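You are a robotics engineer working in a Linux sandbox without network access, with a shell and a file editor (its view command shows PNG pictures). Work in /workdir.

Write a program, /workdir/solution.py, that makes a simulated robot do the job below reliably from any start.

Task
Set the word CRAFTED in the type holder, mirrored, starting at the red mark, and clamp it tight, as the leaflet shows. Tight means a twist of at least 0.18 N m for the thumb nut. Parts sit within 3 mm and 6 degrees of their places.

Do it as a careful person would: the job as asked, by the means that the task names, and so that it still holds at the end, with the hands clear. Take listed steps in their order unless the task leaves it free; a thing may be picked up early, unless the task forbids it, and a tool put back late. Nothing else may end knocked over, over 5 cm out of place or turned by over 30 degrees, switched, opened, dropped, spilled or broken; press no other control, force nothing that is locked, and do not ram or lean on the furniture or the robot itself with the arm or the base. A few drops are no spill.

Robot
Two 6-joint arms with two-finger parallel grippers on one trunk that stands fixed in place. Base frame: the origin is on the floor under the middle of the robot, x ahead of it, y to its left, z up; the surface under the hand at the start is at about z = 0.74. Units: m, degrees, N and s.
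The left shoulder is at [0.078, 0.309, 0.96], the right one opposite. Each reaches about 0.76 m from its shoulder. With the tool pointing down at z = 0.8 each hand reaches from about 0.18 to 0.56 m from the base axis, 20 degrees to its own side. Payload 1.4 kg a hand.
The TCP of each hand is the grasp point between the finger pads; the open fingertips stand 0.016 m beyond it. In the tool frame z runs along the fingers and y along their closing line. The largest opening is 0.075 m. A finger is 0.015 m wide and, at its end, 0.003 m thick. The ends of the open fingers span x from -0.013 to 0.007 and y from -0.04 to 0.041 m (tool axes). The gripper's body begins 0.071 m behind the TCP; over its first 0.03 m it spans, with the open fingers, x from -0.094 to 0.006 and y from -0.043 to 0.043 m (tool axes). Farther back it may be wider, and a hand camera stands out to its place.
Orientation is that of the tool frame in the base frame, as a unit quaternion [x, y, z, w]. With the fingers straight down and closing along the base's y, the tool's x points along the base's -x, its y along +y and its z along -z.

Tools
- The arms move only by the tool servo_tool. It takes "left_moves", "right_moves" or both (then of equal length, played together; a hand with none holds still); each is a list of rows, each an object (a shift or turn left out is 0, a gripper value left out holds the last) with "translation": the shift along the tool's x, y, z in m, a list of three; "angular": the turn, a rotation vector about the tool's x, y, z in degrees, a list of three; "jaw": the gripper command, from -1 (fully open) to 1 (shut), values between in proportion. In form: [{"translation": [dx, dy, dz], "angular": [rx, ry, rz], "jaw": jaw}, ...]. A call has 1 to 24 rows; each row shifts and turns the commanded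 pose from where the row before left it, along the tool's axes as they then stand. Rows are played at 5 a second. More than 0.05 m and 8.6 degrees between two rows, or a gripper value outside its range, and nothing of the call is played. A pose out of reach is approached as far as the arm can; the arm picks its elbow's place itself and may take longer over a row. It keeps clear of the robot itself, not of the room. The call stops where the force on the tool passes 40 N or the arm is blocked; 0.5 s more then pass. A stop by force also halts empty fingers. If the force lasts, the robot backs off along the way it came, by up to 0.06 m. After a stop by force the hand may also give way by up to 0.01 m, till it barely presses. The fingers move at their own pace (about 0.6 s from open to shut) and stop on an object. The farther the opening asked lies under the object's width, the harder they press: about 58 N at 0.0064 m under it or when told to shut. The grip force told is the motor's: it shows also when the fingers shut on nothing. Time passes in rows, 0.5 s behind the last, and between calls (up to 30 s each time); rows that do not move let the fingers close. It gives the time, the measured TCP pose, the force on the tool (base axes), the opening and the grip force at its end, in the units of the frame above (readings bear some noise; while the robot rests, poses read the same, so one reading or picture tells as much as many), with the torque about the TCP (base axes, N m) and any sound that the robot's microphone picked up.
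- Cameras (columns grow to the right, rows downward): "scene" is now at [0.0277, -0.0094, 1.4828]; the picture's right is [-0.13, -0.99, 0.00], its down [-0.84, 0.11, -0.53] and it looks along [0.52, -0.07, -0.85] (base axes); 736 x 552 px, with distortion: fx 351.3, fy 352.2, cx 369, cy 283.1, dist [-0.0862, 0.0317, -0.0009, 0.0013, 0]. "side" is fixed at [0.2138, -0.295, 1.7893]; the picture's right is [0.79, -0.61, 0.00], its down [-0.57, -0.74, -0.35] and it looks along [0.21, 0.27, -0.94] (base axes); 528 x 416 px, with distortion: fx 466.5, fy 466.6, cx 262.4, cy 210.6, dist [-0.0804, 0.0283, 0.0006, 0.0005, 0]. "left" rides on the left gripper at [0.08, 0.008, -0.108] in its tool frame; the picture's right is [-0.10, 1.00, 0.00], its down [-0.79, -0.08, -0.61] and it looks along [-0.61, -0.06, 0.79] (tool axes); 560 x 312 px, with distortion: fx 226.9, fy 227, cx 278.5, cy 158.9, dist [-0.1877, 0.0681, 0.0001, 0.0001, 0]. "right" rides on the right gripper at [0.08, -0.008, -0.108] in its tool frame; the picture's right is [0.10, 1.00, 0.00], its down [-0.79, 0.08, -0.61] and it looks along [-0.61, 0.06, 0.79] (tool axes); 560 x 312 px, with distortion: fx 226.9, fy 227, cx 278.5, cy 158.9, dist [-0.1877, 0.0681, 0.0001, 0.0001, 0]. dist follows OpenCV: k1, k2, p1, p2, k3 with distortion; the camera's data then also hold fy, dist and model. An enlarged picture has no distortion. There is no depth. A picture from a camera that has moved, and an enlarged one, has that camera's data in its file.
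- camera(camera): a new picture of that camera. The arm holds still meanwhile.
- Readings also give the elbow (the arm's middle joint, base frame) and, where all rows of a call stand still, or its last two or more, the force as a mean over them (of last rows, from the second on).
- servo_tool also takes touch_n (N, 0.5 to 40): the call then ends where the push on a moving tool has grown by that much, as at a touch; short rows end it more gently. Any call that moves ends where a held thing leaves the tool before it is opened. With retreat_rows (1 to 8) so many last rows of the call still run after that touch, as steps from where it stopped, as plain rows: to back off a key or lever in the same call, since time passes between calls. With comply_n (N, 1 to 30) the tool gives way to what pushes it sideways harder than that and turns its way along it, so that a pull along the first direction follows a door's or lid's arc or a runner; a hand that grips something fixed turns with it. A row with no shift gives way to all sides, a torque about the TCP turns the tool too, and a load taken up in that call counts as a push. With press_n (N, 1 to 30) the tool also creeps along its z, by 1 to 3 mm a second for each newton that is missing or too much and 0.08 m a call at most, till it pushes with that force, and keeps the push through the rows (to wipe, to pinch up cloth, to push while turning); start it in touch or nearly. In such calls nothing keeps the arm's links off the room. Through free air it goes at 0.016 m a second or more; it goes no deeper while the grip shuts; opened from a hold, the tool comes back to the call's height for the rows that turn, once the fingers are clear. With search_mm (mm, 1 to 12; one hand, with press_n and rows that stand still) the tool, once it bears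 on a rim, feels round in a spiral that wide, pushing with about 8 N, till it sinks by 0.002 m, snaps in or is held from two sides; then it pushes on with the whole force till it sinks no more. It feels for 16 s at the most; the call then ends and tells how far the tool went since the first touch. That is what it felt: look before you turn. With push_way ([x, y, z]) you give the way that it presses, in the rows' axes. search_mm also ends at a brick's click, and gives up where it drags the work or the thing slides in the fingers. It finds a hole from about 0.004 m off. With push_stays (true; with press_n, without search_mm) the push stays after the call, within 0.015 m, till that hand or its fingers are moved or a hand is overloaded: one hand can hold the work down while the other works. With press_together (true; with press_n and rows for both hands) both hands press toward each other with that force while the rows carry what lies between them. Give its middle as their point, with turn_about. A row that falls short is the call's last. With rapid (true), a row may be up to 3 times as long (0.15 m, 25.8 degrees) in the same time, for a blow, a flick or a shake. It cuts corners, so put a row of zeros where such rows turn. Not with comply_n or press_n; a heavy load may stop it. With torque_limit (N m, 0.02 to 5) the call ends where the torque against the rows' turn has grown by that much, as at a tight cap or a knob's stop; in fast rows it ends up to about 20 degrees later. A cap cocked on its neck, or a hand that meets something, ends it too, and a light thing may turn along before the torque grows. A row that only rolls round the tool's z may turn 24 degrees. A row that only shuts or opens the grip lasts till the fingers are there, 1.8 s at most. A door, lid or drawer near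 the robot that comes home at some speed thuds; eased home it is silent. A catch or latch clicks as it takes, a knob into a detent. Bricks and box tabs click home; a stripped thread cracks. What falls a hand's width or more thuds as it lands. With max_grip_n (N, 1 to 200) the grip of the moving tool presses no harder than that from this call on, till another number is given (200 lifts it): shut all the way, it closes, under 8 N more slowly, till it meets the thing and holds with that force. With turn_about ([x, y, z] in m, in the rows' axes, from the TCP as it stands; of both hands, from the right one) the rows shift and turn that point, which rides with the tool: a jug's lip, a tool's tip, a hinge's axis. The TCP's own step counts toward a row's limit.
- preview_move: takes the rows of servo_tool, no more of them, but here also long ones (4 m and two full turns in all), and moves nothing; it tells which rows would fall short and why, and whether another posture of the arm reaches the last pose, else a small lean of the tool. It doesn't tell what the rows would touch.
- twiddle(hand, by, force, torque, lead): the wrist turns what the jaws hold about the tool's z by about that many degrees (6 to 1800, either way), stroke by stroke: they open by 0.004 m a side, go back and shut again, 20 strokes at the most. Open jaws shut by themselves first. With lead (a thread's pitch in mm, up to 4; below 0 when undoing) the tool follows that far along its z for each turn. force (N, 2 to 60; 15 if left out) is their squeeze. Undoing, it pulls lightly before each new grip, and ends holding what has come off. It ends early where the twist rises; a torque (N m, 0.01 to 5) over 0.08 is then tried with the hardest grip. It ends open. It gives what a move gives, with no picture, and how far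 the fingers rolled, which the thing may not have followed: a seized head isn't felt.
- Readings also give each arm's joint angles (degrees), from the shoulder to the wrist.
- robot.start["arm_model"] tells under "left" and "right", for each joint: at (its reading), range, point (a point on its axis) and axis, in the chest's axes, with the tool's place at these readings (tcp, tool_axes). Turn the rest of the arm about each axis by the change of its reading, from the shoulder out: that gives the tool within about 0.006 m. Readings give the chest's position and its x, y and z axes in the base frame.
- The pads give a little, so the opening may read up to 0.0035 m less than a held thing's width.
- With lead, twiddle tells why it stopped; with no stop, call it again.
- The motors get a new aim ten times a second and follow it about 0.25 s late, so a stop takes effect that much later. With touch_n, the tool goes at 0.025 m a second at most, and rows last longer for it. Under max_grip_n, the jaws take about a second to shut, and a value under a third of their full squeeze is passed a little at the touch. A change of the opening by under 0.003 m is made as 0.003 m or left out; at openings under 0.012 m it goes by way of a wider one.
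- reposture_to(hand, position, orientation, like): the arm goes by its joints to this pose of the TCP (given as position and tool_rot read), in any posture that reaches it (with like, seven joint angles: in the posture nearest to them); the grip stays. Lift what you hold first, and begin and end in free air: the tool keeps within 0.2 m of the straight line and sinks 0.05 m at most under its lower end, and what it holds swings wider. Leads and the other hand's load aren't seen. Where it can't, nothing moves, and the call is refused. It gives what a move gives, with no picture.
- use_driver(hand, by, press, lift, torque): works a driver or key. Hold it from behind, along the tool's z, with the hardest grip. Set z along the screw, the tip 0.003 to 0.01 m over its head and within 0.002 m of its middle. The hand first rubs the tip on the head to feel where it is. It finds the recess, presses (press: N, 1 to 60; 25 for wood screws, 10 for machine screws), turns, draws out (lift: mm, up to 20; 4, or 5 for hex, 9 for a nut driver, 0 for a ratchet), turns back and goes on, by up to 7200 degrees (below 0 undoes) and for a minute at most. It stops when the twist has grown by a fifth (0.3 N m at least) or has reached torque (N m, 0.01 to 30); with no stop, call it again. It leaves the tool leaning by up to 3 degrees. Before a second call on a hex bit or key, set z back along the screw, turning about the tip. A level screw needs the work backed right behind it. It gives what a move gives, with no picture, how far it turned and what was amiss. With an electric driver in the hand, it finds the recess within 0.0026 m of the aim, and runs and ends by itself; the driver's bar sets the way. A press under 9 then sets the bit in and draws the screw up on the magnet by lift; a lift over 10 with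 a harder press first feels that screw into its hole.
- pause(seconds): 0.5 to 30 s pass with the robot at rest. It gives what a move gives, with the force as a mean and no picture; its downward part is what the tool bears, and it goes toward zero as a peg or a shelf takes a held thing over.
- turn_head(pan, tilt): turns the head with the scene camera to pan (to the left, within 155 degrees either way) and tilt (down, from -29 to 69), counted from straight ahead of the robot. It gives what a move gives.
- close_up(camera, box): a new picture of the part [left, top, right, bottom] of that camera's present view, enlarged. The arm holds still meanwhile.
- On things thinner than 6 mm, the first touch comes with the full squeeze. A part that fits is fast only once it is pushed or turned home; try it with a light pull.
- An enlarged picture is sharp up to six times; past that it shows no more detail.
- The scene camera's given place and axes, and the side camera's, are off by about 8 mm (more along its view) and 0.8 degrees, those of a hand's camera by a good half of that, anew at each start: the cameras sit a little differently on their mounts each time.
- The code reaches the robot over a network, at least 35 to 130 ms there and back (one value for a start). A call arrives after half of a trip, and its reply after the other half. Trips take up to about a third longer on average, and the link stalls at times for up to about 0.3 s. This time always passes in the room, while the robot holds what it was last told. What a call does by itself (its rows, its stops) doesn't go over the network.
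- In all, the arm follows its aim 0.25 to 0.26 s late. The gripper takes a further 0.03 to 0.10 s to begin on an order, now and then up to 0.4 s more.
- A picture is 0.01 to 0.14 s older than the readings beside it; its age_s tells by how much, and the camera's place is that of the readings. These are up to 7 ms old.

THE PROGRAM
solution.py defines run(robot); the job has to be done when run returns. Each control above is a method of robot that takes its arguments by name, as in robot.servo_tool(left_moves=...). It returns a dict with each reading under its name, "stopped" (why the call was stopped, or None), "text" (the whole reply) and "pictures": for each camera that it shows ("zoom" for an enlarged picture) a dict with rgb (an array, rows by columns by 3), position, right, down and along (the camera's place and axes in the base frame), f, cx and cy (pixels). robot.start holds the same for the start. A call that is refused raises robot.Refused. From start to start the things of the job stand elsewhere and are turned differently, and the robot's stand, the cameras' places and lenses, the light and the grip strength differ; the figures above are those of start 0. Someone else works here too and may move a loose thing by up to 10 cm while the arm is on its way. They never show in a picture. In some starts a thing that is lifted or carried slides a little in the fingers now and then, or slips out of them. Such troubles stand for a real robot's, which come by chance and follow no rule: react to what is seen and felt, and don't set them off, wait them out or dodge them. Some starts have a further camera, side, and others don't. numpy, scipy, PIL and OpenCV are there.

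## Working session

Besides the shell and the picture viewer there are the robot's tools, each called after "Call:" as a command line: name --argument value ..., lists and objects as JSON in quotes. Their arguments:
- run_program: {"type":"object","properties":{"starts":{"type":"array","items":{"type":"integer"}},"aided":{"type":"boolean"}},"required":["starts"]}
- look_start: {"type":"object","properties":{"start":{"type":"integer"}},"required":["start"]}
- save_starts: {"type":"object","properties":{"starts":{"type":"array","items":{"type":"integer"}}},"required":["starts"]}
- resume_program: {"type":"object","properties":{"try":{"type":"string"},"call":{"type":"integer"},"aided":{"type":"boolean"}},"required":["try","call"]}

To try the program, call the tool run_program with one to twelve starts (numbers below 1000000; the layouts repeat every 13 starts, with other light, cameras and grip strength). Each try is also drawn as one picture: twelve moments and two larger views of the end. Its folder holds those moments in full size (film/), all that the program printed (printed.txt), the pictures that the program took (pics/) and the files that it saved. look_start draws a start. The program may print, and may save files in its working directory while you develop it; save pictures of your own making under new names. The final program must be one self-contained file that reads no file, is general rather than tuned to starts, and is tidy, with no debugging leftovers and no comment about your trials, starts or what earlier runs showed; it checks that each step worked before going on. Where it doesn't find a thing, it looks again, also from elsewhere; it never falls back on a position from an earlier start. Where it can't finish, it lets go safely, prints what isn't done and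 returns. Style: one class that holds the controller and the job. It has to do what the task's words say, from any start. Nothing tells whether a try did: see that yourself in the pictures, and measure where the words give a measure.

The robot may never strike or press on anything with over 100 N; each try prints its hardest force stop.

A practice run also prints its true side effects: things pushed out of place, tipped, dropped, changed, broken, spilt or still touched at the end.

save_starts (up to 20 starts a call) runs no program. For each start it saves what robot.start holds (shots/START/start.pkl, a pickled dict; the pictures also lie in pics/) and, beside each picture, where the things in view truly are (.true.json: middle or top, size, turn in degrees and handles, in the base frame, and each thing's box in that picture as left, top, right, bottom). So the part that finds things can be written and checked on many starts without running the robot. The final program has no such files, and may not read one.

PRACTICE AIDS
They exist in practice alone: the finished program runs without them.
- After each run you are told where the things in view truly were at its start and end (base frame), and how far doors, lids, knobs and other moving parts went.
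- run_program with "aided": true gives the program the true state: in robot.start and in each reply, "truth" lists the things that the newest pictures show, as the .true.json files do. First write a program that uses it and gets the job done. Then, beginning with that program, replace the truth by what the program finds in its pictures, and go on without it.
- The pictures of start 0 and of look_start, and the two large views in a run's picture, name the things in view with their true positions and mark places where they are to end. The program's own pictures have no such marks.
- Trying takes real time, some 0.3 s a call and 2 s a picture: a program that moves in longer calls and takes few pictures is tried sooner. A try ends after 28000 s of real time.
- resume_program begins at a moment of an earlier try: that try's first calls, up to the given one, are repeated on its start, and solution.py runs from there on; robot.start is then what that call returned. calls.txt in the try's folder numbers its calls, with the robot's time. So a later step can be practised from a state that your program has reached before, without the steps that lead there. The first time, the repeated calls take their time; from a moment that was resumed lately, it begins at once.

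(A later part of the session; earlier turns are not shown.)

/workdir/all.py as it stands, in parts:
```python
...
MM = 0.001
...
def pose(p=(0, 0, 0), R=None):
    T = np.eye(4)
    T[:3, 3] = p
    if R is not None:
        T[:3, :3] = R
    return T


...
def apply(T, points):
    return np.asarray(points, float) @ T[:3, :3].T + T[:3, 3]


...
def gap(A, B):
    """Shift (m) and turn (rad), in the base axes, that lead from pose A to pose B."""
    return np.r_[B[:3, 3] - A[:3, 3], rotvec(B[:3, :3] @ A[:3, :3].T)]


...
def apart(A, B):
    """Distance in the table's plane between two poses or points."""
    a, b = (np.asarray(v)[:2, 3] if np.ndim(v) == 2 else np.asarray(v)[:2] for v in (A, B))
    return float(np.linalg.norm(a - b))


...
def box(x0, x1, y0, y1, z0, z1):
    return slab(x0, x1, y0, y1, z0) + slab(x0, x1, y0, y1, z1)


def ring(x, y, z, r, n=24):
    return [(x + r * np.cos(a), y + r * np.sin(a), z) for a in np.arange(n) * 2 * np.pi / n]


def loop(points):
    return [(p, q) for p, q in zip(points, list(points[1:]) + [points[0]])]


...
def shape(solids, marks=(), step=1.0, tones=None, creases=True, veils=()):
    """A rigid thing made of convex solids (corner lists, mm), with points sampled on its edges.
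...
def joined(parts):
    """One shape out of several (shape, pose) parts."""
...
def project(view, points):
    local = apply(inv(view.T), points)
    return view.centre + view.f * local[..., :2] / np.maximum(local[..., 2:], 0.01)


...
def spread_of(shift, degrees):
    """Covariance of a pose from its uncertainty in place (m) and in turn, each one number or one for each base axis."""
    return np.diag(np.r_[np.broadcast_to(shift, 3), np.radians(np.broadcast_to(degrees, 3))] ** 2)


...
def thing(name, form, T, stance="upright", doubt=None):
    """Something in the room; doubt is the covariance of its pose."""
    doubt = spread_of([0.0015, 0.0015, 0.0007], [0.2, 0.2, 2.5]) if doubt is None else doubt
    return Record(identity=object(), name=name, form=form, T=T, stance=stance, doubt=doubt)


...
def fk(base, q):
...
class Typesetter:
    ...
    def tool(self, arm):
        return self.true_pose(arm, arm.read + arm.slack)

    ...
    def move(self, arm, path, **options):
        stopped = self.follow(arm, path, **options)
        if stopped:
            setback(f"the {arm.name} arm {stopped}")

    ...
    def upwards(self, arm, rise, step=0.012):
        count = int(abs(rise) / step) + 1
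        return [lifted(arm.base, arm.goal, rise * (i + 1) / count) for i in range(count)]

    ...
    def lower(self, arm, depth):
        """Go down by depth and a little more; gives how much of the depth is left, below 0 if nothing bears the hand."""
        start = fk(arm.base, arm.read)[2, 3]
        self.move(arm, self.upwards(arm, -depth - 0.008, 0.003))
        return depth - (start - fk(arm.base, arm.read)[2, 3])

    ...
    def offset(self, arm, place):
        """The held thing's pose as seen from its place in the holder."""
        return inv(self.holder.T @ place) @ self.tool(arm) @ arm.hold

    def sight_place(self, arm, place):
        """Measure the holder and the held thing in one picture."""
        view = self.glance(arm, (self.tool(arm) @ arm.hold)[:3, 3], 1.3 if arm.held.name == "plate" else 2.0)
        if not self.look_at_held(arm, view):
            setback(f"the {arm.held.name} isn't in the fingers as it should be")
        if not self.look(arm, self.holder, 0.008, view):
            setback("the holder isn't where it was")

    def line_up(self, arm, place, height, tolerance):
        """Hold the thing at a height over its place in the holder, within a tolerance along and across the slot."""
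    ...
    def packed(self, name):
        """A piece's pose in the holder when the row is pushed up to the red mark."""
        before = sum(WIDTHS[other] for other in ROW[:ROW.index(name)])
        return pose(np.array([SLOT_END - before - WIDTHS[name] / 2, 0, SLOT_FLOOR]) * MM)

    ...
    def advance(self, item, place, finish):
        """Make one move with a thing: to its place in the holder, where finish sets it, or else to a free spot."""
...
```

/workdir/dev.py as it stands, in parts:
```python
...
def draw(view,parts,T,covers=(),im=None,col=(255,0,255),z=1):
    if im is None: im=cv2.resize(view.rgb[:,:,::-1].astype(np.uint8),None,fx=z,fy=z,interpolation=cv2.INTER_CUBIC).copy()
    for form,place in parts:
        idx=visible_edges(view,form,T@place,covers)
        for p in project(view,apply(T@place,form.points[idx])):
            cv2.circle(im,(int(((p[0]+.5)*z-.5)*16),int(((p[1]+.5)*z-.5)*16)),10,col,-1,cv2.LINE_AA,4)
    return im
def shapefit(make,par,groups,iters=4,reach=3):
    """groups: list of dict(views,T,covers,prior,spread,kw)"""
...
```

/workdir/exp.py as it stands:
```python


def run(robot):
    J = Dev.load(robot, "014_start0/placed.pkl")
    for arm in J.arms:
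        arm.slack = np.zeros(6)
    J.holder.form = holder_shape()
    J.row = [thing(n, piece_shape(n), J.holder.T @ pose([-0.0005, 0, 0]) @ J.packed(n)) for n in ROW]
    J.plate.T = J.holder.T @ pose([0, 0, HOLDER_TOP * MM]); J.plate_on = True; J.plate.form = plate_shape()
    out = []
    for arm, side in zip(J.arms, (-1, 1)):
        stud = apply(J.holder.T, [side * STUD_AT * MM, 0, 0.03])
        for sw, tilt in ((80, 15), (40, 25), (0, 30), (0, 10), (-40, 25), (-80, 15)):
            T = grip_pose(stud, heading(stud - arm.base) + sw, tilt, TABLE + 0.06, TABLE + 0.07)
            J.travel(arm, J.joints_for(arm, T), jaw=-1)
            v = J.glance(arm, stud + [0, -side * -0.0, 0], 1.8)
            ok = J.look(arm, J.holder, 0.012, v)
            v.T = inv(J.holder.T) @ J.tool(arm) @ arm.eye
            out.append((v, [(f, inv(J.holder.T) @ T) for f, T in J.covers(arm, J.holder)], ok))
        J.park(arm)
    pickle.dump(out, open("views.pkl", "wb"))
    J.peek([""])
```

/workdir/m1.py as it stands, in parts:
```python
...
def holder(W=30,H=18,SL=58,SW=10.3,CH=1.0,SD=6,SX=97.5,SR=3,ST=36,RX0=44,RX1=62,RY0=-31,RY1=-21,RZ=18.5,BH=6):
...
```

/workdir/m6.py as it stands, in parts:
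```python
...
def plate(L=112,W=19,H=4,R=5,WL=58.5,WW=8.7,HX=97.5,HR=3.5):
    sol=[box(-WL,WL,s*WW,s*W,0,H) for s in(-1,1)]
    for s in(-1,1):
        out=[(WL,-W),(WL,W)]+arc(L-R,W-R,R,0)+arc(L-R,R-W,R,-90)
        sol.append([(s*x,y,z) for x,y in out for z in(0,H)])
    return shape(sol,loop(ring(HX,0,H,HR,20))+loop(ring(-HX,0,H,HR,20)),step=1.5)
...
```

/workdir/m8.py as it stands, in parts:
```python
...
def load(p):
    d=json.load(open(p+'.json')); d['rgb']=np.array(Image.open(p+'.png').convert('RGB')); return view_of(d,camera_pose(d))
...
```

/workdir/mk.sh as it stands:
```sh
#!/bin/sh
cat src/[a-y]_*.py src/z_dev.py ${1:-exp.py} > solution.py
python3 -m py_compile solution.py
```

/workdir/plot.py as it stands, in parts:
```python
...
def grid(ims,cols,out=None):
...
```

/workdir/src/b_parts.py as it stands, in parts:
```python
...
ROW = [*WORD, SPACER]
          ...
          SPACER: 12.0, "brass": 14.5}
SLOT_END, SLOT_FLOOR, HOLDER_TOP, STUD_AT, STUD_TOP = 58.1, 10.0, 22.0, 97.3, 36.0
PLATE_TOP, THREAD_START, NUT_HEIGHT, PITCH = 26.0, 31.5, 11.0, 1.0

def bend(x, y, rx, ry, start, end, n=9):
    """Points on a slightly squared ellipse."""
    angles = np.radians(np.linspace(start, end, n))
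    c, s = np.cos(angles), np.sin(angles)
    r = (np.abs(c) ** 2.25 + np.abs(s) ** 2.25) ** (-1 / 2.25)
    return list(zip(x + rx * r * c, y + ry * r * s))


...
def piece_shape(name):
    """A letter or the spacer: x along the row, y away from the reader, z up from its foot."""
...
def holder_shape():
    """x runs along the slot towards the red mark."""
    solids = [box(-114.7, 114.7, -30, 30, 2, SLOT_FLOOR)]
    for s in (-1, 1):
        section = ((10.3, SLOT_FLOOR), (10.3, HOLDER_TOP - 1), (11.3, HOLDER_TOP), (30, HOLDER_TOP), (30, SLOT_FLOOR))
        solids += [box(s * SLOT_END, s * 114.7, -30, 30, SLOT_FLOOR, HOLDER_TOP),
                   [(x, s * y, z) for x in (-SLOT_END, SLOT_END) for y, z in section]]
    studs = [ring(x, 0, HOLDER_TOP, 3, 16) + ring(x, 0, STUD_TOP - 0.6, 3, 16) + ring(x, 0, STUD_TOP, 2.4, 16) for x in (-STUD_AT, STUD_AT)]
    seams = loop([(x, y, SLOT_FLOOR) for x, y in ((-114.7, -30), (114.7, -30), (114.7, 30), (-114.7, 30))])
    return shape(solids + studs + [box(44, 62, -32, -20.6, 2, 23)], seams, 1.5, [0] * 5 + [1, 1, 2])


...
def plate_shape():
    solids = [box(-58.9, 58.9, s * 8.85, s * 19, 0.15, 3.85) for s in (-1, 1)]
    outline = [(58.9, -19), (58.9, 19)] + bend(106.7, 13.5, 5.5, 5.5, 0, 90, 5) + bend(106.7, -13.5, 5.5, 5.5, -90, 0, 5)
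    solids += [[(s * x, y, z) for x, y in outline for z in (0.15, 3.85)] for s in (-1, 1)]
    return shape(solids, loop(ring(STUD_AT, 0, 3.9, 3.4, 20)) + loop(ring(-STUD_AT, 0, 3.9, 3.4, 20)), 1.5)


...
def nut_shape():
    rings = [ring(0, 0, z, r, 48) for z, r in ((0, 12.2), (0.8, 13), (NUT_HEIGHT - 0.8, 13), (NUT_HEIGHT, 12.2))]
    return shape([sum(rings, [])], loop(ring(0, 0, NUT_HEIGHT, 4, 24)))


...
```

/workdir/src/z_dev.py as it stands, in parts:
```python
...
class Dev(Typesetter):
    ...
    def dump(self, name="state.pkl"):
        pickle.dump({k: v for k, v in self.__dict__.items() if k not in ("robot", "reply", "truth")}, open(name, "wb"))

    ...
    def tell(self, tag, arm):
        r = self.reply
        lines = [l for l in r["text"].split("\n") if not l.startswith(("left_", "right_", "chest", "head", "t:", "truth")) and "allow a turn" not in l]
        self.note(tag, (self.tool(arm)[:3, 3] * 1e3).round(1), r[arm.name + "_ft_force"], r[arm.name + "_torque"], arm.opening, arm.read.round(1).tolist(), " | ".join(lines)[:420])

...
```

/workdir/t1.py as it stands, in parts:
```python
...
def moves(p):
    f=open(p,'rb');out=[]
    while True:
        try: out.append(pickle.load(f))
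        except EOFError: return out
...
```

Call:
resume_program --try "014_start0" --call 474 --aided true

```text
start 0: the program ran to its end; ended at 907 s after 28 calls; force stops 0; side effects: none; picture: runs/016_start0/film.png
truly, at the start (base frame, m): type holder middle [0.501, -0.076, 0.758], turned -95.0 degrees; brass letter c middle [0.577, 0.231, 0.761], turned -21.0 degrees; brass letter r middle [0.648, 0.182, 0.755], turned -161.0 degrees; brass letter a middle [0.408, 0.007, 0.755], turned 15.0 degrees; brass letter f middle [0.655, 0.124, 0.755], turned 46.0 degrees; brass letter t middle [0.56, 0.11, 0.761], turned 84.0 degrees; brass letter e middle [0.415, 0.222, 0.755], turned -82.0 degrees; brass letter d middle [0.593, 0.165, 0.761], turned -85.0 degrees; blank spacer middle [0.657, -0.394, 0.752], turned -180.0 degrees; clamp plate middle [0.575, -0.335, 0.756], turned -90.0 degrees; thumb nut middle [0.505, -0.33, 0.751], turned 90.0 degrees; thumb nut middle [0.384, -0.284, 0.745], turned -113.0 degrees; clamp plate board middle [0.54, -0.335, 0.747], turned -90.0 degrees; yellow duster middle [0.541, 0.434, 0.75], its own corners [[0.682, 0.357, 0.741], [0.617, 0.542, 0.741], [0.438, 0.536, 0.743], [0.431, 0.359, 0.741]], 58% lying open; brass letter p middle [0.487, 0.165, 0.761], turned 88.0 degrees; brass letter g middle [0.54, 0.165, 0.761], turned -95.0 degrees
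truly, at the end (base frame, m): type holder middle [0.501, -0.076, 0.758], turned -95.0 degrees; brass letter c middle [0.496, -0.127, 0.765], turned -96.0 degrees; brass letter r middle [0.498, -0.112, 0.765], turned -95.0 degrees; brass letter a middle [0.499, -0.096, 0.765], turned -95.0 degrees; brass letter f middle [0.501, -0.081, 0.765], turned -95.0 degrees; brass letter t middle [0.502, -0.068, 0.765], turned -95.0 degrees; brass letter e middle [0.504, -0.055, 0.765], turned -95.0 degrees; brass letter d middle [0.505, -0.041, 0.765], turned -95.0 degrees; blank spacer middle [0.506, -0.026, 0.762], turned -95.0 degrees; clamp plate middle [0.502, -0.076, 0.764], turned 85.0 degrees; thumb nut middle [0.505, -0.33, 0.751], turned 90.0 degrees; thumb nut middle [0.384, -0.284, 0.745], turned -113.0 degrees; yellow duster middle [0.541, 0.434, 0.75], its own corners [[0.682, 0.357, 0.741], [0.617, 0.542, 0.741], [0.438, 0.536, 0.743], [0.431, 0.359, 0.741]], 58% lying open; clamp plate board middle [0.54, -0.335, 0.747], turned -90.0 degrees; brass letter p middle [0.487, 0.165, 0.761], turned 88.0 degrees
[476 t853] look l holder ok item [ 0.4  0.5  0.   0.1 -0.  -0.2] tool [-2.  -3.9 -0.3 -1.9  0.3 -0. ]
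[478 t855] look l holder ok item [-0.1 -0.2  0.1  0.  -0.  -0. ] tool [-0.   1.  -2.6 -0.4  0.7  0.1]
[480 t858] look l holder ok item [-0.1  0.1  0.  -0.  -0.   0. ] tool [ 0.5 -0.5 -0.6  0.2  0.2  0. ]
[482 t861] look l holder ok item [-0.  -0.  -0.  -0.  -0.  -0.2] tool [-0.1  0.2  1.4  0.1  0.5  0.2]
[484 t864] look l holder ok item [-0.   0.   0.  -0.   0.  -0.1] tool [ 0.1  0.1 -0.4  0.7 -0.2  0.1]
[486 t867] look l holder ok item [-0.4  0.1 -0.  -0.   0.   0.1] tool [ 1.7 -0.4  1.2  0.3 -0.6  0. ]
[490 t880] look r holder ok item [-0.2  0.8 -0.2  0.1 -0.  -0.1] tool [ 1.6 -3.2  6.3 -0.9 -0.2 -0.1]
[492 t882] look r holder ok item [ 0.4  0.2 -0.   0.   0.   0.1] tool [-1.6 -1.   0.2 -0.5 -0.2  0.1]
[494 t885] look r holder ok item [ 0.1 -0.  -0.   0.  -0.  -0.3] tool [-0.7  0.1 -0.2 -0.1  0.4  0.3]
[496 t888] look r holder ok item [-0.2 -0.  -0.1  0.   0.   0.3] tool [ 1.1  0.   2.  -0.  -0.5 -0.4]
[498 t891] look r holder ok item [ 0.2 -0.2  0.   0.   0.   0.6] tool [-0.8  0.5 -0.4 -0.6  0.  -0.4]
[500 t899] look r holder ok item [-0.4 -0.2 -0.  -0.   0.  -0.3] tool [ 1.7  1.   1.1  0.4 -0.3  0.1]
[502 t907] [('type holder', [0.501, -0.076, 0.758], -95.0, 0), ('brass letter c', [0.496, -0.127, 0.765], -96.0, 0), ('brass letter r', [0.498, -0.112, 0.765], -95.0, 0), ('brass letter a', [0.499, -0.096, 0.765], -95.0, 0), ('brass letter f', [0.501, -0.081, 0.765], -95.0, 0), ('brass letter t', [0.502, -0.068, 0.765], -95.0, 0), ('brass letter e', [0.504, -0.055, 0.765], -95.0, 0), ('brass letter d', [0.505, -0.041, 0.765], -95.0, 0), ('blank spacer', [0.506, -0.026, 0.762], -95.0, 0), ('clamp plate', [0.502, -0.076, 0.764], 85.0, 0)]
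```

```bash
cd /workdir && cat > m9.py <<'E'
from dev import *
V=pickle.load(open('runs/016_start0/views.pkl','rb'))
def make(ht,hb,L,W,sx,st,seam,pb,pt,pl,pw,ph,px,py):
    solids = [box(-L, L, -W, W, hb, ht)]
    studs = [ring(x, 0, ht, 3, 16) + ring(x, 0, st - 0.6, 3, 16) + ring(x, 0, st, 2.4, 16) for x in (-sx, sx)]
    seams = loop([(x, y, seam) for x, y in ((-L, -W), (L, -W), (L, W), (-L, W))])
    h=shape(solids + studs + [box(44, 62, -32, -20.6, hb, ht+1)], seams, 1.0, [0] + [1, 1, 2])
    solids = [box(-58.9, 58.9, s * 8.85, s * pw, pb, pt) for s in (-1, 1)]
    outline = [(58.9, -pw), (58.9, pw)] + bend(pl-5.5, pw-5.5, 5.5, 5.5, 0, 90, 5) + bend(pl-5.5, 5.5-pw, 5.5, 5.5, -90, 0, 5)
    solids += [[(s * x, y, z) for x, y in outline for z in (pb, pt)] for s in (-1, 1)]
    p=shape(solids, loop(ring(sx, 0, pt, ph, 20)) + loop(ring(-sx, 0, pt, ph, 20)), 1.0)
    return joined([(h,np.eye(4)),(p,pose([px*MM,py*MM,0]))])
par=dict(ht=22,hb=2,L=114.7,W=30,sx=97.3,st=36,seam=10,pb=22.15,pt=25.85,pl=112.2,pw=19,ph=3.4,px=0,py=0)
G=[dict(views=[v],T=np.eye(4),covers=c,spread=spread_of(0.003,1)) for v,c,ok in V]
par=shapefit(make,par,G,reach=3,iters=3)
par=shapefit(make,par,G,reach=2,iters=2)
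ims=[]
for g in G:
    v=g['views'][0];s=min(((project(v,apply(g['T'],[x*MM,0,0.025]))) for x in (-100,100)),key=lambda p:np.linalg.norm(p-[280,156]))
    im=draw(v,[(make(**par),np.eye(4))],g['T'],g['covers'],z=3); x,y=(s*3).astype(int); y=max(y,250)
    ims.append(im[y-250:y+200,x-300:x+300])
grid([ims[k] for k in (0,2,5,6,8,11)],3,'pics/m.png')
E
python3 m9.py
```

```text
{'ht': (21.57, 0.48), 'hb': (2.12, 0.48), 'L': (115.21, 0.06), 'W': (30.09, 0.02), 'sx': (97.22, 0.05), 'st': (36.08, 0.48), 'seam': (10.49, 0.48), 'pb': (22.16, 0.48), 'pt': (25.85, 0.48), 'pl': (112.32, 0.06), 'pw': (18.98, 0.02), 'ph': (3.11, 0.05), 'px': (-0.2, 0.02), 'py': (0.04, 0.02)} [0.81, 0.83, 0.78, 0.8, 0.73, 0.7, 0.71, 0.75, 0.7, 0.74, 0.75, 0.72]
{'ht': (21.62, 0.48), 'hb': (2.17, 0.48), 'L': (115.16, 0.07), 'W': (30.04, 0.02), 'sx': (97.18, 0.06), 'st': (36.13, 0.48), 'seam': (10.61, 0.48), 'pb': (22.21, 0.48), 'pt': (25.88, 0.48), 'pl': (112.23, 0.07), 'pw': (18.96, 0.02), 'ph': (3.1, 0.05), 'px': (-0.22, 0.02), 'py': (0.06, 0.02)} [0.81, 0.83, 0.78, 0.79, 0.73, 0.7, 0.72, 0.75, 0.71, 0.74, 0.75, 0.72]
```

View /workdir/pics/m.png

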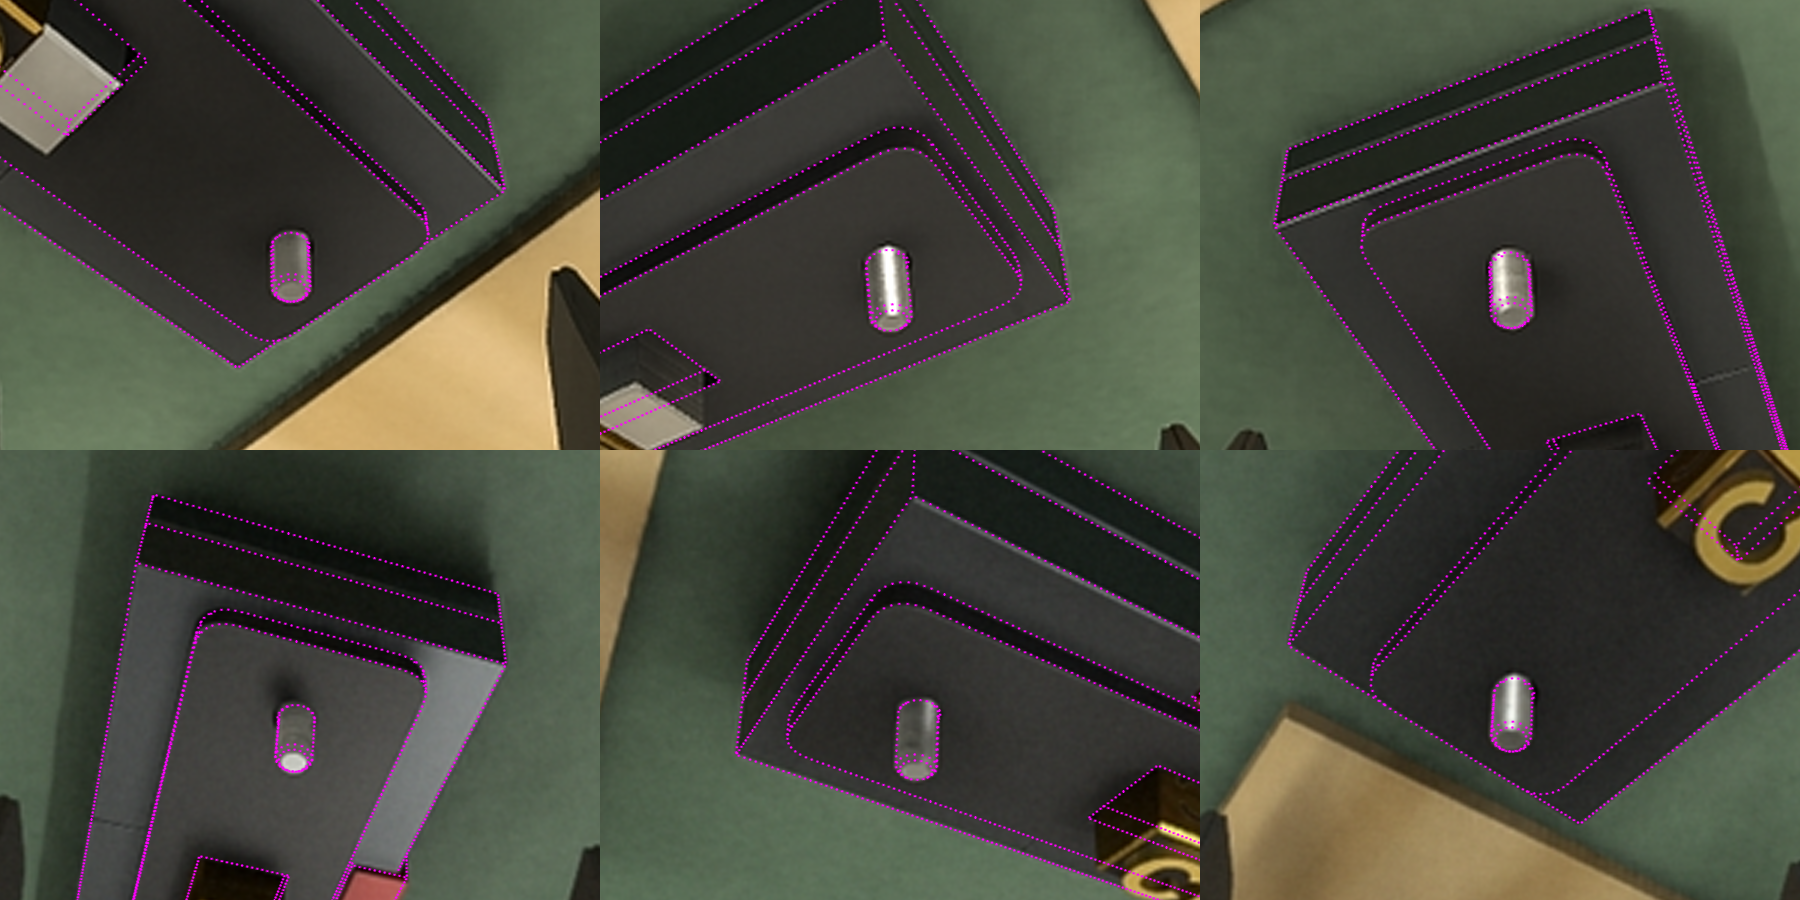

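```bash
cd /workdir && python3 - <<'E'
s=open('src/b_parts.py').read()
s=s.replace("SLOT_END, SLOT_FLOOR, HOLDER_TOP, STUD_AT, STUD_TOP = 58.1, 10.0, 22.0, 97.3, 36.0\nPLATE_TOP, THREAD_START, NUT_HEIGHT, PITCH = 26.0, 31.5, 11.0, 1.0",
"HOLDER_END, HOLDER_TOP, SLOT_END, SLOT_FLOOR, STUD_AT, STUD_TOP = 115.15, 21.5, 58.1, 10.0, 97.2, 36.0\nPLATE_SEAT, PLATE_TOP, THREAD_START, NUT_HEIGHT, PITCH = 22.0, 26.0, 31.5, 11.0, 1.0")
s=s.replace("114.7","HOLDER_END")
s=s.replace("seams = loop([(x, y, SLOT_FLOOR) for x, y in ((-HOLDER_END, -30), (HOLDER_END, -30), (HOLDER_END, 30), (-HOLDER_END, 30))])","seams = loop([(x * HOLDER_END, y * 30, SLOT_FLOOR + 0.4) for x, y in ((-1, -1), (1, -1), (1, 1), (-1, 1))])")
s=s.replace("box(44, 62, -32, -20.6, 2, 23)","box(44, 62, -32, -20.6, 2, 22.6)")
s=s.replace("loop(ring(STUD_AT, 0, 3.9, 3.4, 20)) + loop(ring(-STUD_AT, 0, 3.9, 3.4, 20))","loop(ring(STUD_AT, 0, 3.9, 3.4, 20)) + loop(ring(-STUD_AT, 0, 3.9, 3.4, 20))")
open('src/b_parts.py','w').write(s)
E
sed -i 's/HOLDER_TOP \* MM/PLATE_SEAT * MM/' src/f_survey.py exp.py; grep -n HOLDER_TOP src/*.py | cut -c1-140; python3 m8.py
```

```text
src/b_parts.py:12:HOLDER_END, HOLDER_TOP, SLOT_END, SLOT_FLOOR, STUD_AT, STUD_TOP = 115.15, 21.5, 58.1, 10.0, 97.2, 36.0
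src/b_parts.py:69:        section = ((10.3, SLOT_FLOOR), (10.3, HOLDER_TOP - 1), (11.3, HOLDER_TOP), (30, HOLDER_TOP), (30, SLOT_FLOOR))
src/b_parts.py:70:        solids += [box(s * SLOT_END, s * HOLDER_END, -30, 30, SLOT_FLOOR, HOLDER_TOP),
src/b_parts.py:72:    studs = [ring(x, 0, HOLDER_TOP, 3, 16) + ring(x, 0, STUD_TOP - 0.6, 3, 16) + ring(x, 0, STUD_TOP, 2.4, 16) for x in (-
052 0.66 [98.35  0.61 33.43] 0.77 old [98.29  0.59 33.35] 0.82 [207.  28. 152.]
067 0.54 [98.52  0.59 32.62] 0.79 old [98.67  0.63 32.72] 0.85 [203.  30. 131.]
080 0.57 [98.47  0.58 31.61] 0.77 old [98.66  0.64 31.75] 0.83 [202.  30. 131.]
092 0.55 [98.33  0.56 30.51] 0.78 old [98.47  0.61 30.61] 0.84 [201.  30. 130.]
104 0.66 [98.42  0.61 29.58] 0.79 old [98.51  0.62 29.63] 0.85 [200.  30. 128.]
{'rt': (12.14, 0.11), 'r1': (13.02, 0.12), 'z1': (10.21, 0.04), 'r0': (13.19, 0.13), 'z0': (1.07, 0.11), 'rh': (3.96, 0.05)} [0.83, 0.88, 0.85, 0.88, 0.87]
[array([98.52,  0.62, 33.59]), array([98.84,  0.68, 32.88]), array([98.8 ,  0.67, 31.88]), array([98.66,  0.67, 30.79]), array([98.68,  0.66, 29.79])]
```

```bash
cd /workdir && sed -i 's/((0, 12.2), (0.8, 13), (NUT_HEIGHT - 0.8, 13), (NUT_HEIGHT, 12.2))/((0, 12.3), (0.8, 13.1), (NUT_HEIGHT - 0.8, 13.1), (NUT_HEIGHT, 12.3))/' src/b_parts.py && cat > exp.py <<'E'


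def run(robot):
    J = Dev.load(robot, "014_start0/placed.pkl")
    J.loud = False
    for arm in J.arms:
        arm.slack = np.zeros(6)
    J.holder.form = holder_shape()
    J.row = [thing(n, piece_shape(n), J.holder.T @ pose([-0.0005, 0, 0]) @ J.packed(n)) for n in ROW]
    J.plate.T = J.holder.T @ pose([0, 0, PLATE_SEAT * MM]); J.plate_on = True; J.plate.form = plate_shape()
    nut = min([i for i in J.loose if i.name == "nut"], key=lambda i: i.T[0, 3]); nut.form = nut_shape()
    place = pose([STUD_AT * MM, 0, THREAD_START * MM])
    J.advance(nut, place, lambda *a: None)
    arm = [a for a in J.arms if a.held][0]
    J.dump("held.pkl"); J.note("held")
    note = J.note; 
    for dx, dy in ((2, 0), (-2, 0), (0, 2), (0, -2), (1.2, 0), (-1.2, 0), (0, 1.2), (0, -1.2), (0, 0)):
        p = place @ pose([dx * MM, dy * MM, 0])
        J.note = lambda *a: None
        J.line_up(arm, p, 0.0075, (0.0006, 0.0006))
        o = J.offset(arm, place)[:3, 3]
        left = J.lower(arm, o[2])
        o1 = J.offset(arm, place)[:3, 3]
        J.sight_place(arm, place)
        J.note = note
        J.note((dx, dy), o * 1e3, "left", left, o1 * 1e3, J.offset(arm, place)[:3, 3] * 1e3, [t["centre"] for t in J.truth if t["name"] == "thumb nut" and apart(t["centre"], J.tool(arm)) < 0.05])
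        J.move(arm, J.upwards(arm, 0.02, 0.004))
        J.tell("up", arm)
E
./mk.sh
```

```text
(no output)
```

Call:
resume_program --try "014_start0" --call 474 --aided true

```text
start 0: the program crashed; ended at 1129 s after 101 calls; force stops 0; side effects: type nut1 is still touched; picture: runs/017_start0/film.png
truly, at the start (base frame, m): type holder middle [0.501, -0.076, 0.758], turned -95.0 degrees; brass letter c middle [0.577, 0.231, 0.761], turned -21.0 degrees; brass letter r middle [0.648, 0.182, 0.755], turned -161.0 degrees; brass letter a middle [0.408, 0.007, 0.755], turned 15.0 degrees; brass letter f middle [0.655, 0.124, 0.755], turned 46.0 degrees; brass letter t middle [0.56, 0.11, 0.761], turned 84.0 degrees; brass letter e middle [0.415, 0.222, 0.755], turned -82.0 degrees; brass letter d middle [0.593, 0.165, 0.761], turned -85.0 degrees; blank spacer middle [0.657, -0.394, 0.752], turned -180.0 degrees; clamp plate middle [0.575, -0.335, 0.756], turned -90.0 degrees; thumb nut middle [0.505, -0.33, 0.751], turned 90.0 degrees; thumb nut middle [0.384, -0.284, 0.745], turned -113.0 degrees; clamp plate board middle [0.54, -0.335, 0.747], turned -90.0 degrees; yellow duster middle [0.541, 0.434, 0.75], its own corners [[0.682, 0.357, 0.741], [0.617, 0.542, 0.741], [0.438, 0.536, 0.743], [0.431, 0.359, 0.741]], 58% lying open; brass letter p middle [0.487, 0.165, 0.761], turned 88.0 degrees; brass letter g middle [0.54, 0.165, 0.761], turned -95.0 degrees
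truly, at the end (base frame, m): type holder middle [0.5, -0.076, 0.758], turned -96.0 degrees; brass letter c middle [0.496, -0.127, 0.765], turned -96.0 degrees; brass letter r middle [0.498, -0.112, 0.765], turned -96.0 degrees; brass letter a middle [0.499, -0.096, 0.765], turned -96.0 degrees; brass letter f middle [0.501, -0.081, 0.765], turned -96.0 degrees; brass letter t middle [0.502, -0.068, 0.765], turned -96.0 degrees; brass letter e middle [0.504, -0.055, 0.765], turned -96.0 degrees; brass letter d middle [0.505, -0.041, 0.765], turned -96.0 degrees; blank spacer middle [0.506, -0.026, 0.762], turned -95.0 degrees; clamp plate middle [0.502, -0.076, 0.764], turned 85.0 degrees; thumb nut middle [0.505, -0.33, 0.751], turned 90.0 degrees; thumb nut middle [0.488, -0.173, 0.785], turned -103.0 degrees; clamp plate board middle [0.54, -0.335, 0.747], turned -90.0 degrees; type holder leaflet middle [0.793, -0.041, 0.873], turned -94.0 degrees; brass letter p middle [0.487, 0.165, 0.761], turned 88.0 degrees; brass letter g middle [0.54, 0.165, 0.761], turned -95.0 degrees
[474 t848] advance nut upright right direct [2.0, 28.0, 123.0, 27.0, 14.0, -88.0]
[486 t868] held
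[498 t901] (2, 0) [1.37 0.09 6.49] left 0.0007 [0.66 0.16 0.7 ] [0.67 0.44 1.38] [[0.492, -0.173, 0.777]]
[499 t904] up [ 482.5 -168.1  798.4] [6.2, 2.9, -2.9] [-0.01, -0.11, 0.07] 0.0247 [16.1, 46.7, 80.3, 50.1, 15.2, -81.6] 
[506 t921] (-2, 0) [-2.04  0.55  7.31] left 0.0053 [-2.81  1.72  5.3 ] [-2.4   1.67  5.86] [[0.494, -0.17, 0.782]]
[507 t924] up [ 481.1 -166.4  799.4] [7.9, 1.8, -2.0] [-0.03, -0.07, 0.01] 0.0247 [16.4, 47.0, 79.3, 51.3, 15.1, -81.0] 
[534 t1004] (0, 2) [0.72 1.44 7.21] left 0.0053 [-0.14  3.61  5.27] [0.1  3.7  6.34] [[0.495, -0.172, 0.782]]
[535 t1006] up [ 476.4 -169.7  798.5] [5.0, 2.2, -3.7] [-0.02, -0.15, 0.04] 0.0247 [15.9, 47.4, 79.0, 52.8, 15.5, -81.5] 
Traceback (most recent call last):
  File "solution.py", line 1573, in run
    J.line_up(arm, p, 0.0075, (0.0006, 0.0006))
    ~~~~~~~~~^^^^^^^^^^^^^^^^^^^^^^^^^^^^^^^^^^
  File "solution.py", line 1398, in line_up
    setback(f"the {arm.held.name} doesn't line up")
    ~~~~~~~^^^^^^^^^^^^^^^^^^^^^^^^^^^^^^^^^^^^^^^^
  File "solution.py", line 786, in setback
    raise InterruptedError(reason)
InterruptedError: the nut doesn't line up
```

```bash
cd /workdir && cat t1.py | head -20; python3 - <<'E'
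import sys; sys.path.insert(0,'/workdir')
from dev import *
f=open('runs/017_start0/moves.pkl','rb');M=[]
while True:
    try:M.append(pickle.load(f))
    except EOFError:break
base=np.array([0.06,-0.3,0.96])
np.set_printoptions(precision=2,suppress=True,linewidth=200)
for m in M:
    q=m['path'][-1]
    print(m['by'][:7].ljust(7),(fk(base,q)[:3,3]*1e3).round(1),'miss',(gap(fk(base,q),fk(base,m['read']))[:3]*1e3).round(1),'dq',(m['read']-q).round(2),'lag',m['lag'].round(2))
E
```

```text
from dev import *
np.set_printoptions(precision=2)
def moves(p):
    f=open(p,'rb');out=[]
    while True:
        try: out.append(pickle.load(f))
        except EOFError: return out
if __name__=='__main__':
  for m in moves('runs/014_start0/moves.pkl'):
    if m['by']=='settle':
        q=m['path'][-1]; print(q.round(1), 'lag used',m['lag'],'true',m['lag']+APPROACH*(q-m['read']))
travel  [ 384.3 -288.7  813.3] miss [-3.2 -2.1 -2.2] dq [-0.32  0.42 -0.07  0.46 -0.07  0.97] lag [0.11 1.99 0.08 0.9  0.31 0.17]
settle  [ 385.3 -286.7  758.1] miss [-3.   1.1 -1.5] dq [ 0.24  0.26  0.05  0.36 -0.05  0.11] lag [0.11 1.99 0.08 0.9  0.31 0.17]
settle  [ 383.9 -287.3  757.8] miss [-0.6  1.  -1.1] dq [ 0.28  0.32 -0.22  0.21 -0.19  0.32] lag [0.2  1.88 0.06 1.05 0.33 0.13]
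take    [ 385.  -286.5  776.4] miss [1.3 0.3 2. ] dq [-0.02 -0.33 -0.07  0.07  0.12 -0.03] lag [0.31 1.76 0.15 1.13 0.41 0.  ]
travel  [ 495.5 -177.2  809.9] miss [ 3.3  0.6 -0.7] dq [-0.11  0.25 -0.24 -0.54  0.2  -0.35] lag [0.31 1.76 0.15 1.13 0.41 0.  ]
settle  [ 494.3 -174.1  795.1] miss [ 2.1 -0.8  1.4] dq [-0.09 -0.16 -0.04 -0.25 -0.19 -0.  ] lag [0.31 1.76 0.15 1.13 0.41 0.  ]
settle  [ 494.3 -174.1  795.1] miss [ 0.7 -0.9 -0.2] dq [-0.1   0.13 -0.19  0.1  -0.09 -0.06] lag [0.28 1.82 0.16 1.03 0.48 0.  ]
settle  [ 494.3 -174.1  795.1] miss [ 0.7 -0.8  0.6] dq [-0.09 -0.17  0.17 -0.24 -0.06  0.14] lag [0.24 1.77 0.24 1.07 0.52 0.03]
settle  [ 494.3 -174.1  795.1] miss [ 0.6  0.2 -0.3] dq [-0.04  0.06 -0.03 -0.14  0.13  0.02] lag [ 0.2   1.84  0.17  0.97  0.54 -0.03]
settle  [ 492.3 -174.4  794.3] miss [-1.5 -1.4 -0.8] dq [-0.12  0.04  0.12  0.24  0.   -0.06] lag [ 0.18  1.81  0.18  0.92  0.49 -0.04]
settle  [ 492.3 -174.4  794.3] miss [ 0.3 -0.6 -0.9] dq [-0.1   0.24 -0.22  0.1   0.02  0.1 ] lag [ 0.14  1.8   0.13  1.01  0.49 -0.01]
settle  [ 492.3 -174.4  794.3] miss [ 0.1  0.6 -0. ] dq [ 0.04  0.08 -0.14  0.08  0.07  0.08] lag [ 0.1   1.7   0.22  1.05  0.48 -0.05]
settle  [ 492.3 -174.4  794.3] miss [ 0.6  0.5 -0.3] dq [-0.02  0.11 -0.12 -0.03  0.15 -0.22] lag [ 0.11  1.67  0.28  1.08  0.45 -0.08]
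lower   [ 492.3 -174.4  779.9] miss [0.8 1.1 8.3] dq [-0.05 -1.16  0.09  0.47  0.4  -0.08] lag [0.1  1.62 0.32 1.07 0.39 0.  ]
run     [ 492.3 -174.4  799.9] miss [-0.   0.6 -3.8] dq [-0.05  0.52 -0.02 -0.34  0.32  0.  ] lag [0.1  1.62 0.32 1.07 0.39 0.  ]
settle  [ 492.9 -170.5  794.3] miss [-0.6  0.5  0.9] dq [ 0.06 -0.24  0.22 -0.07  0.04  0.09] lag [0.1  1.62 0.32 1.07 0.39 0.  ]
settle  [ 492.9 -170.5  794.3] miss [-0.6  0.4 -0.5] dq [ 0.12  0.15 -0.16  0.2  -0.15  0.11] lag [ 0.13  1.71  0.24  1.04  0.38 -0.03]
settle  [ 492.9 -170.5  794.3] miss [1.4 0.7 2.1] dq [ 0.07 -0.13 -0.27  0.11 -0.09 -0.05] lag [ 0.18  1.65  0.3   1.12  0.44 -0.08]
settle  [ 492.9 -170.5  794.3] miss [ 0.6 -0.2  0.6] dq [-0.08  0.16 -0.44  0.39  0.08 -0.08] lag [ 0.21  1.7   0.41  1.17  0.47 -0.06]
lower   [ 492.9 -170.5  779. ] miss [ 1.8  0.4 13.9] dq [-0.1  -1.58 -0.51  1.35  0.2   0.27] lag [ 0.17  1.64  0.58  1.32  0.44 -0.03]
run     [ 492.9 -170.5  799. ] miss [-2.  -1.5 -1.7] dq [-0.19  0.42 -0.36  0.69  0.18  0.41] lag [ 0.17  1.64  0.58  1.32  0.44 -0.03]
settle  [ 494.9 -172.6  794.5] miss [ 0.9 -0.5  1.4] dq [-0.1  -0.1  -0.14  0.09  0.02  0.04] lag [ 0.17  1.64  0.58  1.32  0.44 -0.03]
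settle  [ 494.9 -172.6  794.5] miss [-1.2 -0.8 -1.1] dq [-0.07  0.21 -0.11  0.31  0.04  0.08] lag [ 0.13  1.68  0.64  1.36  0.43 -0.05]
settle  [ 494.9 -172.6  794.5] miss [0.7 0.3 0.5] dq [ 0.01 -0.02 -0.08 -0.1  -0.    0.25] lag [ 0.1   1.6   0.68  1.48  0.42 -0.08]
settle  [ 494.9 -172.6  794.5] miss [-1.9 -1.2 -1.4] dq [-0.05  0.23 -0.09  0.48 -0.08 -0.09] lag [ 0.11  1.61  0.72  1.44  0.42 -0.18]
settle  [ 494.8 -172.8  794.9] miss [1.  0.4 2.4] dq [ 0.07 -0.35  0.05 -0.11 -0.17  0.03] lag [ 0.09  1.51  0.75  1.64  0.45 -0.14]
settle  [ 494.8 -172.8  794.9] miss [ 1.5 -0.3  2.1] dq [-0.13 -0.21 -0.12  0.    0.11 -0.1 ] lag [ 0.12  1.65  0.73  1.59  0.51 -0.16]
settle  [ 494.8 -172.8  794.9] miss [-0.1 -0.4 -0.5] dq [-0.04  0.25 -0.34  0.35 -0.02 -0.  ] lag [ 0.06  1.73  0.78  1.59  0.47 -0.12]
settle  [ 494.8 -172.8  794.9] miss [-1.8 -0.3 -1.1] dq [ 0.04  0.18 -0.07  0.41 -0.05 -0.12] lag [ 0.05  1.64  0.92  1.73  0.48 -0.12]
settle  [ 495.1 -172.8  795. ] miss [ 0.9 -0.4  0.5] dq [-0.16  0.17 -0.43  0.34  0.22 -0.1 ] lag [ 0.06  1.56  0.94  1.9   0.5  -0.07]
settle  [ 495.1 -172.8  795. ] miss [-0.7 -0.3 -0.2] dq [-0.07 -0.01  0.08  0.09  0.16 -0.02] lag [ 0.    1.49  1.12  2.03  0.41 -0.03]
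settle  [ 495.1 -172.8  795. ] miss [-0.9 -0.8 -0.1] dq [-0.04  0.02 -0.02  0.27 -0.06 -0.01] lag [-0.03  1.5   1.09  2.07  0.35 -0.02]
settle  [ 495.1 -172.8  795. ] miss [-1.4 -1.3 -1.6] dq [-0.16  0.15  0.11  0.17  0.13 -0.14] lag [-0.04  1.49  1.09  2.18  0.37 -0.02]
settle  [ 494.6 -172.6  794.7] miss [-0.3 -0.6  1. ] dq [-0.03 -0.14 -0.    0.18 -0.08  0.07] lag [-0.1   1.43  1.05  2.25  0.32  0.04]
settle  [ 494.6 -172.6  794.7] miss [ 1.3 -0.1  1.6] dq [-0.05 -0.16 -0.1  -0.02  0.01 -0.15] lag [-0.12  1.48  1.05  2.32  0.35  0.01]
settle  [ 494.6 -172.6  794.7] miss [-0.9 -1.3 -1.3] dq [-0.12  0.22 -0.1   0.25 -0.01  0.1 ] lag [-0.14  1.55  1.09  2.31  0.35  0.07]
settle  [ 494.6 -172.6  794.7] miss [1.4 0.7 2.1] dq [ 0.03 -0.14 -0.26  0.08  0.01  0.02] lag [-0.19  1.46  1.13  2.41  0.35  0.03]
settle  [ 494.7 -172.5  794.8] miss [1.3 0.2 2.8] dq [-0.01 -0.37  0.01 -0.06 -0.01 -0.04] lag [-0.17  1.51  1.23  2.44  0.35  0.02]
settle  [ 494.7 -172.5  794.8] miss [-0.9 -1.  -0.9] dq [-0.03  0.01  0.21 -0.02 -0.14 -0.06] lag [-0.18  1.66  1.23  2.42  0.35  0.04]
settle  [ 494.7 -172.5  794.8] miss [ 0.6 -0.4 -0.6] dq [-0.04  0.25 -0.31  0.13 -0.08  0.12] lag [-0.19  1.66  1.15  2.41  0.41  0.06]
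settle  [ 494.7 -172.5  794.8] miss [-0.7 -0.9 -0.3] dq [-0.05  0.16 -0.22  0.39 -0.1   0.15] lag [-0.21  1.56  1.27  2.45  0.44  0.02]
lower   [ 494.7 -172.5  779.6] miss [ 1.4 -0.3 13. ] dq [-0.03 -1.75  0.05  0.85 -0.15  0.17] lag [-0.23  1.49  1.35  2.45  0.48 -0.04]
run     [ 494.7 -172.5  799.6] miss [-8.5 -3.  -3.8] dq [-0.11  0.61 -0.19  1.92  0.11  0.26] lag [-0.23  1.49  1.35  2.45  0.48 -0.04]
settle  [ 490.5 -172.2  793.7] miss [ 0.5 -0.   2.3] dq [ 0.03 -0.22 -0.16  0.27 -0.14 -0.13] lag [-0.23  1.49  1.35  2.45  0.48 -0.04]
settle  [ 490.5 -172.2  793.7] miss [-1.2 -0.7 -0.1] dq [-0.06 -0.03  0.08  0.23  0.03 -0.1 ] lag [-0.22  1.58  1.42  2.45  0.53  0.01]
settle  [ 490.5 -172.2  793.7] miss [-0.4 -0.4  0.5] dq [-0.03  0.19 -0.48  0.64 -0.04  0.08] lag [-0.24  1.59  1.39  2.45  0.52  0.05]
settle  [ 490.5 -172.2  793.7] miss [-1.7 -1.2 -0.2] dq [-0.09  0.09 -0.11  0.57  0.01 -0.1 ] lag [-0.25  1.52  1.58  2.45  0.54  0.01]
settle  [ 491.1 -172.5  795.1] miss [-0.4 -0.   1. ] dq [ 0.02  0.04 -0.33  0.52 -0.01  0.04] lag [-0.29  1.48  1.62  2.45  0.53  0.05]
settle  [ 491.1 -172.5  795.1] miss [-4.  -2.  -1.9] dq [-0.07  0.17  0.14  0.68 -0.09  0.18] lag [-0.28  1.46  1.75  2.45  0.53  0.03]
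settle  [ 491.1 -172.5  795.1] miss [-2.8 -1.  -0.8] dq [-0.02  0.02  0.14  0.53  0.01 -0.31] lag [-0.31  1.4   1.7   2.45  0.57 -0.04]
settle  [ 491.1 -172.5  795.1] miss [-0.3 -0.8  0.9] dq [-0.15  0.   -0.23  0.48  0.17 -0.21] lag [-0.32  1.39  1.64  2.45  0.56  0.09]
settle  [ 491.4 -172.5  794.8] miss [-1.8 -0.4  0.7] dq [-0.02 -0.06 -0.08  0.62  0.08 -0.17] lag [-0.38  1.39  1.73  2.45  0.5   0.17]
settle  [ 491.4 -172.5  794.8] miss [-4.7 -1.4 -1.4] dq [-0.02  0.11  0.13  0.89  0.05 -0.01] lag [-0.39  1.41  1.77  2.45  0.47  0.24]
settle  [ 491.4 -172.5  794.8] miss [-1.5 -1.   1.2] dq [-0.06 -0.13 -0.07  0.62 -0.03 -0.12] lag [-0.39  1.37  1.71  2.45  0.45  0.24]
settle  [ 491.4 -172.5  794.8] miss [-1.7 -1.   0.7] dq [-0.05 -0.12  0.03  0.48 -0.03  0.06] lag [-0.42  1.42  1.74  2.45  0.46  0.29]
settle  [ 491.1 -172.5  794.4] miss [-3.  -1.3 -0.5] dq [-0.12  0.13 -0.12  0.84  0.2  -0.1 ] lag [-0.44  1.47  1.73  2.45  0.47  0.27]
settle  [ 491.1 -172.5  794.4] miss [-2.1 -0.5  1.3] dq [ 0.05  0.01 -0.33  0.96 -0.09 -0.06] lag [-0.49  1.42  1.78  2.45  0.39  0.31]
settle  [ 491.1 -172.5  794.4] miss [-2.8 -1.   0.5] dq [-0.06  0.03 -0.19  0.92  0.1  -0.02] lag [-0.47  1.41  1.85  2.45  0.43  0.33]
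settle  [ 491.1 -172.5  794.4] miss [-4.6 -1.2 -1.1] dq [-0.05  0.1   0.08  0.86  0.17  0.27] lag [-0.49  1.4   1.85  2.45  0.39  0.34]
settle  [ 491.2 -172.6  794.9] miss [-1.8 -0.7  1.4] dq [-0.02 -0.02 -0.31  0.92  0.01 -0.07] lag [-0.51  1.36  1.82  2.45  0.32  0.23]
settle  [ 491.2 -172.6  794.9] miss [-0.9 -0.4  2. ] dq [-0.03 -0.11 -0.29  0.74  0.04 -0.13] lag [-0.52  1.36  1.85  2.45  0.32  0.26]
settle  [ 491.2 -172.6  794.9] miss [-2.8 -1.4 -0.1] dq [-0.08 -0.12  0.24  0.46  0.01  0.04] lag [-0.54  1.41  1.85  2.45  0.3   0.31]
settle  [ 491.2 -172.6  794.9] miss [-1.9 -1.1  0.8] dq [-0.11  0.06 -0.31  0.92  0.11 -0.09] lag [-0.57  1.46  1.75  2.45  0.3   0.3 ]
settle  [ 491.3 -172.5  794.8] miss [-2.9 -1.1 -1. ] dq [-0.01  0.17 -0.06  0.68 -0.08  0.05] lag [-0.61  1.43  1.85  2.45  0.25  0.33]
settle  [ 491.3 -172.5  794.8] miss [-2.4 -1.2 -0.1] dq [-0.04  0.19 -0.32  0.92 -0.06  0.09] lag [-0.61  1.37  1.85  2.45  0.28  0.31]
settle  [ 491.3 -172.5  794.8] miss [-4.5 -1.9 -1.6] dq [-0.06  0.38 -0.31  1.31 -0.03 -0.09] lag [-0.63  1.29  1.85  2.45  0.31  0.28]
settle  [ 491.3 -172.5  794.8] miss [-1.8 -1.   2.3] dq [-0.08 -0.08 -0.43  1.11  0.05 -0.  ] lag [-0.65  1.14  1.85  2.45  0.32  0.32]
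settle  [ 491.2 -172.5  794.8] miss [-1.8 -1.   2.5] dq [-0.09 -0.09 -0.45  1.15  0.08  0.02] lag [-0.69  1.17  1.85  2.45  0.3   0.32]
settle  [ 491.2 -172.5  794.8] miss [-0.6 -0.8  2.5] dq [-0.11 -0.05 -0.51  0.91  0.1   0.12] lag [-0.72  1.2   1.85  2.45  0.27  0.31]
settle  [ 491.2 -172.5  794.8] miss [-2.4 -0.3  0.6] dq [-0.01  0.05 -0.24  0.86  0.16  0.01] lag [-0.77  1.23  1.85  2.45  0.23  0.26]
settle  [ 491.2 -172.5  794.8] miss [-2.9 -1.5  0.9] dq [-0.04  0.08 -0.36  1.15 -0.12  0.28] lag [-0.77  1.2   1.85  2.45  0.17  0.26]
settle  [ 491.3 -172.3  794.6] miss [-3.6 -1.2 -0.2] dq [-0.05  0.32 -0.53  1.44  0.09 -0.15] lag [-0.78  1.17  1.85  2.45  0.21  0.15]
settle  [ 491.3 -172.3  794.6] miss [ 0.  -0.7  4.4] dq [-0.1  -0.24 -0.64  1.1   0.04 -0.07] lag [-0.78  1.05  1.85  2.45  0.18  0.21]
settle  [ 491.3 -172.3  794.6] miss [-1.  -1.1  2.5] dq [-0.06  0.12 -0.83  1.38 -0.11 -0.09] lag [-0.78  1.14  1.85  2.45  0.16  0.23]
settle  [ 491.3 -172.3  794.6] miss [-2.4 -1.3  1.3] dq [-0.12  0.2  -0.69  1.43  0.11  0.07] lag [-0.78  1.1   1.85  2.45  0.2   0.27]
```

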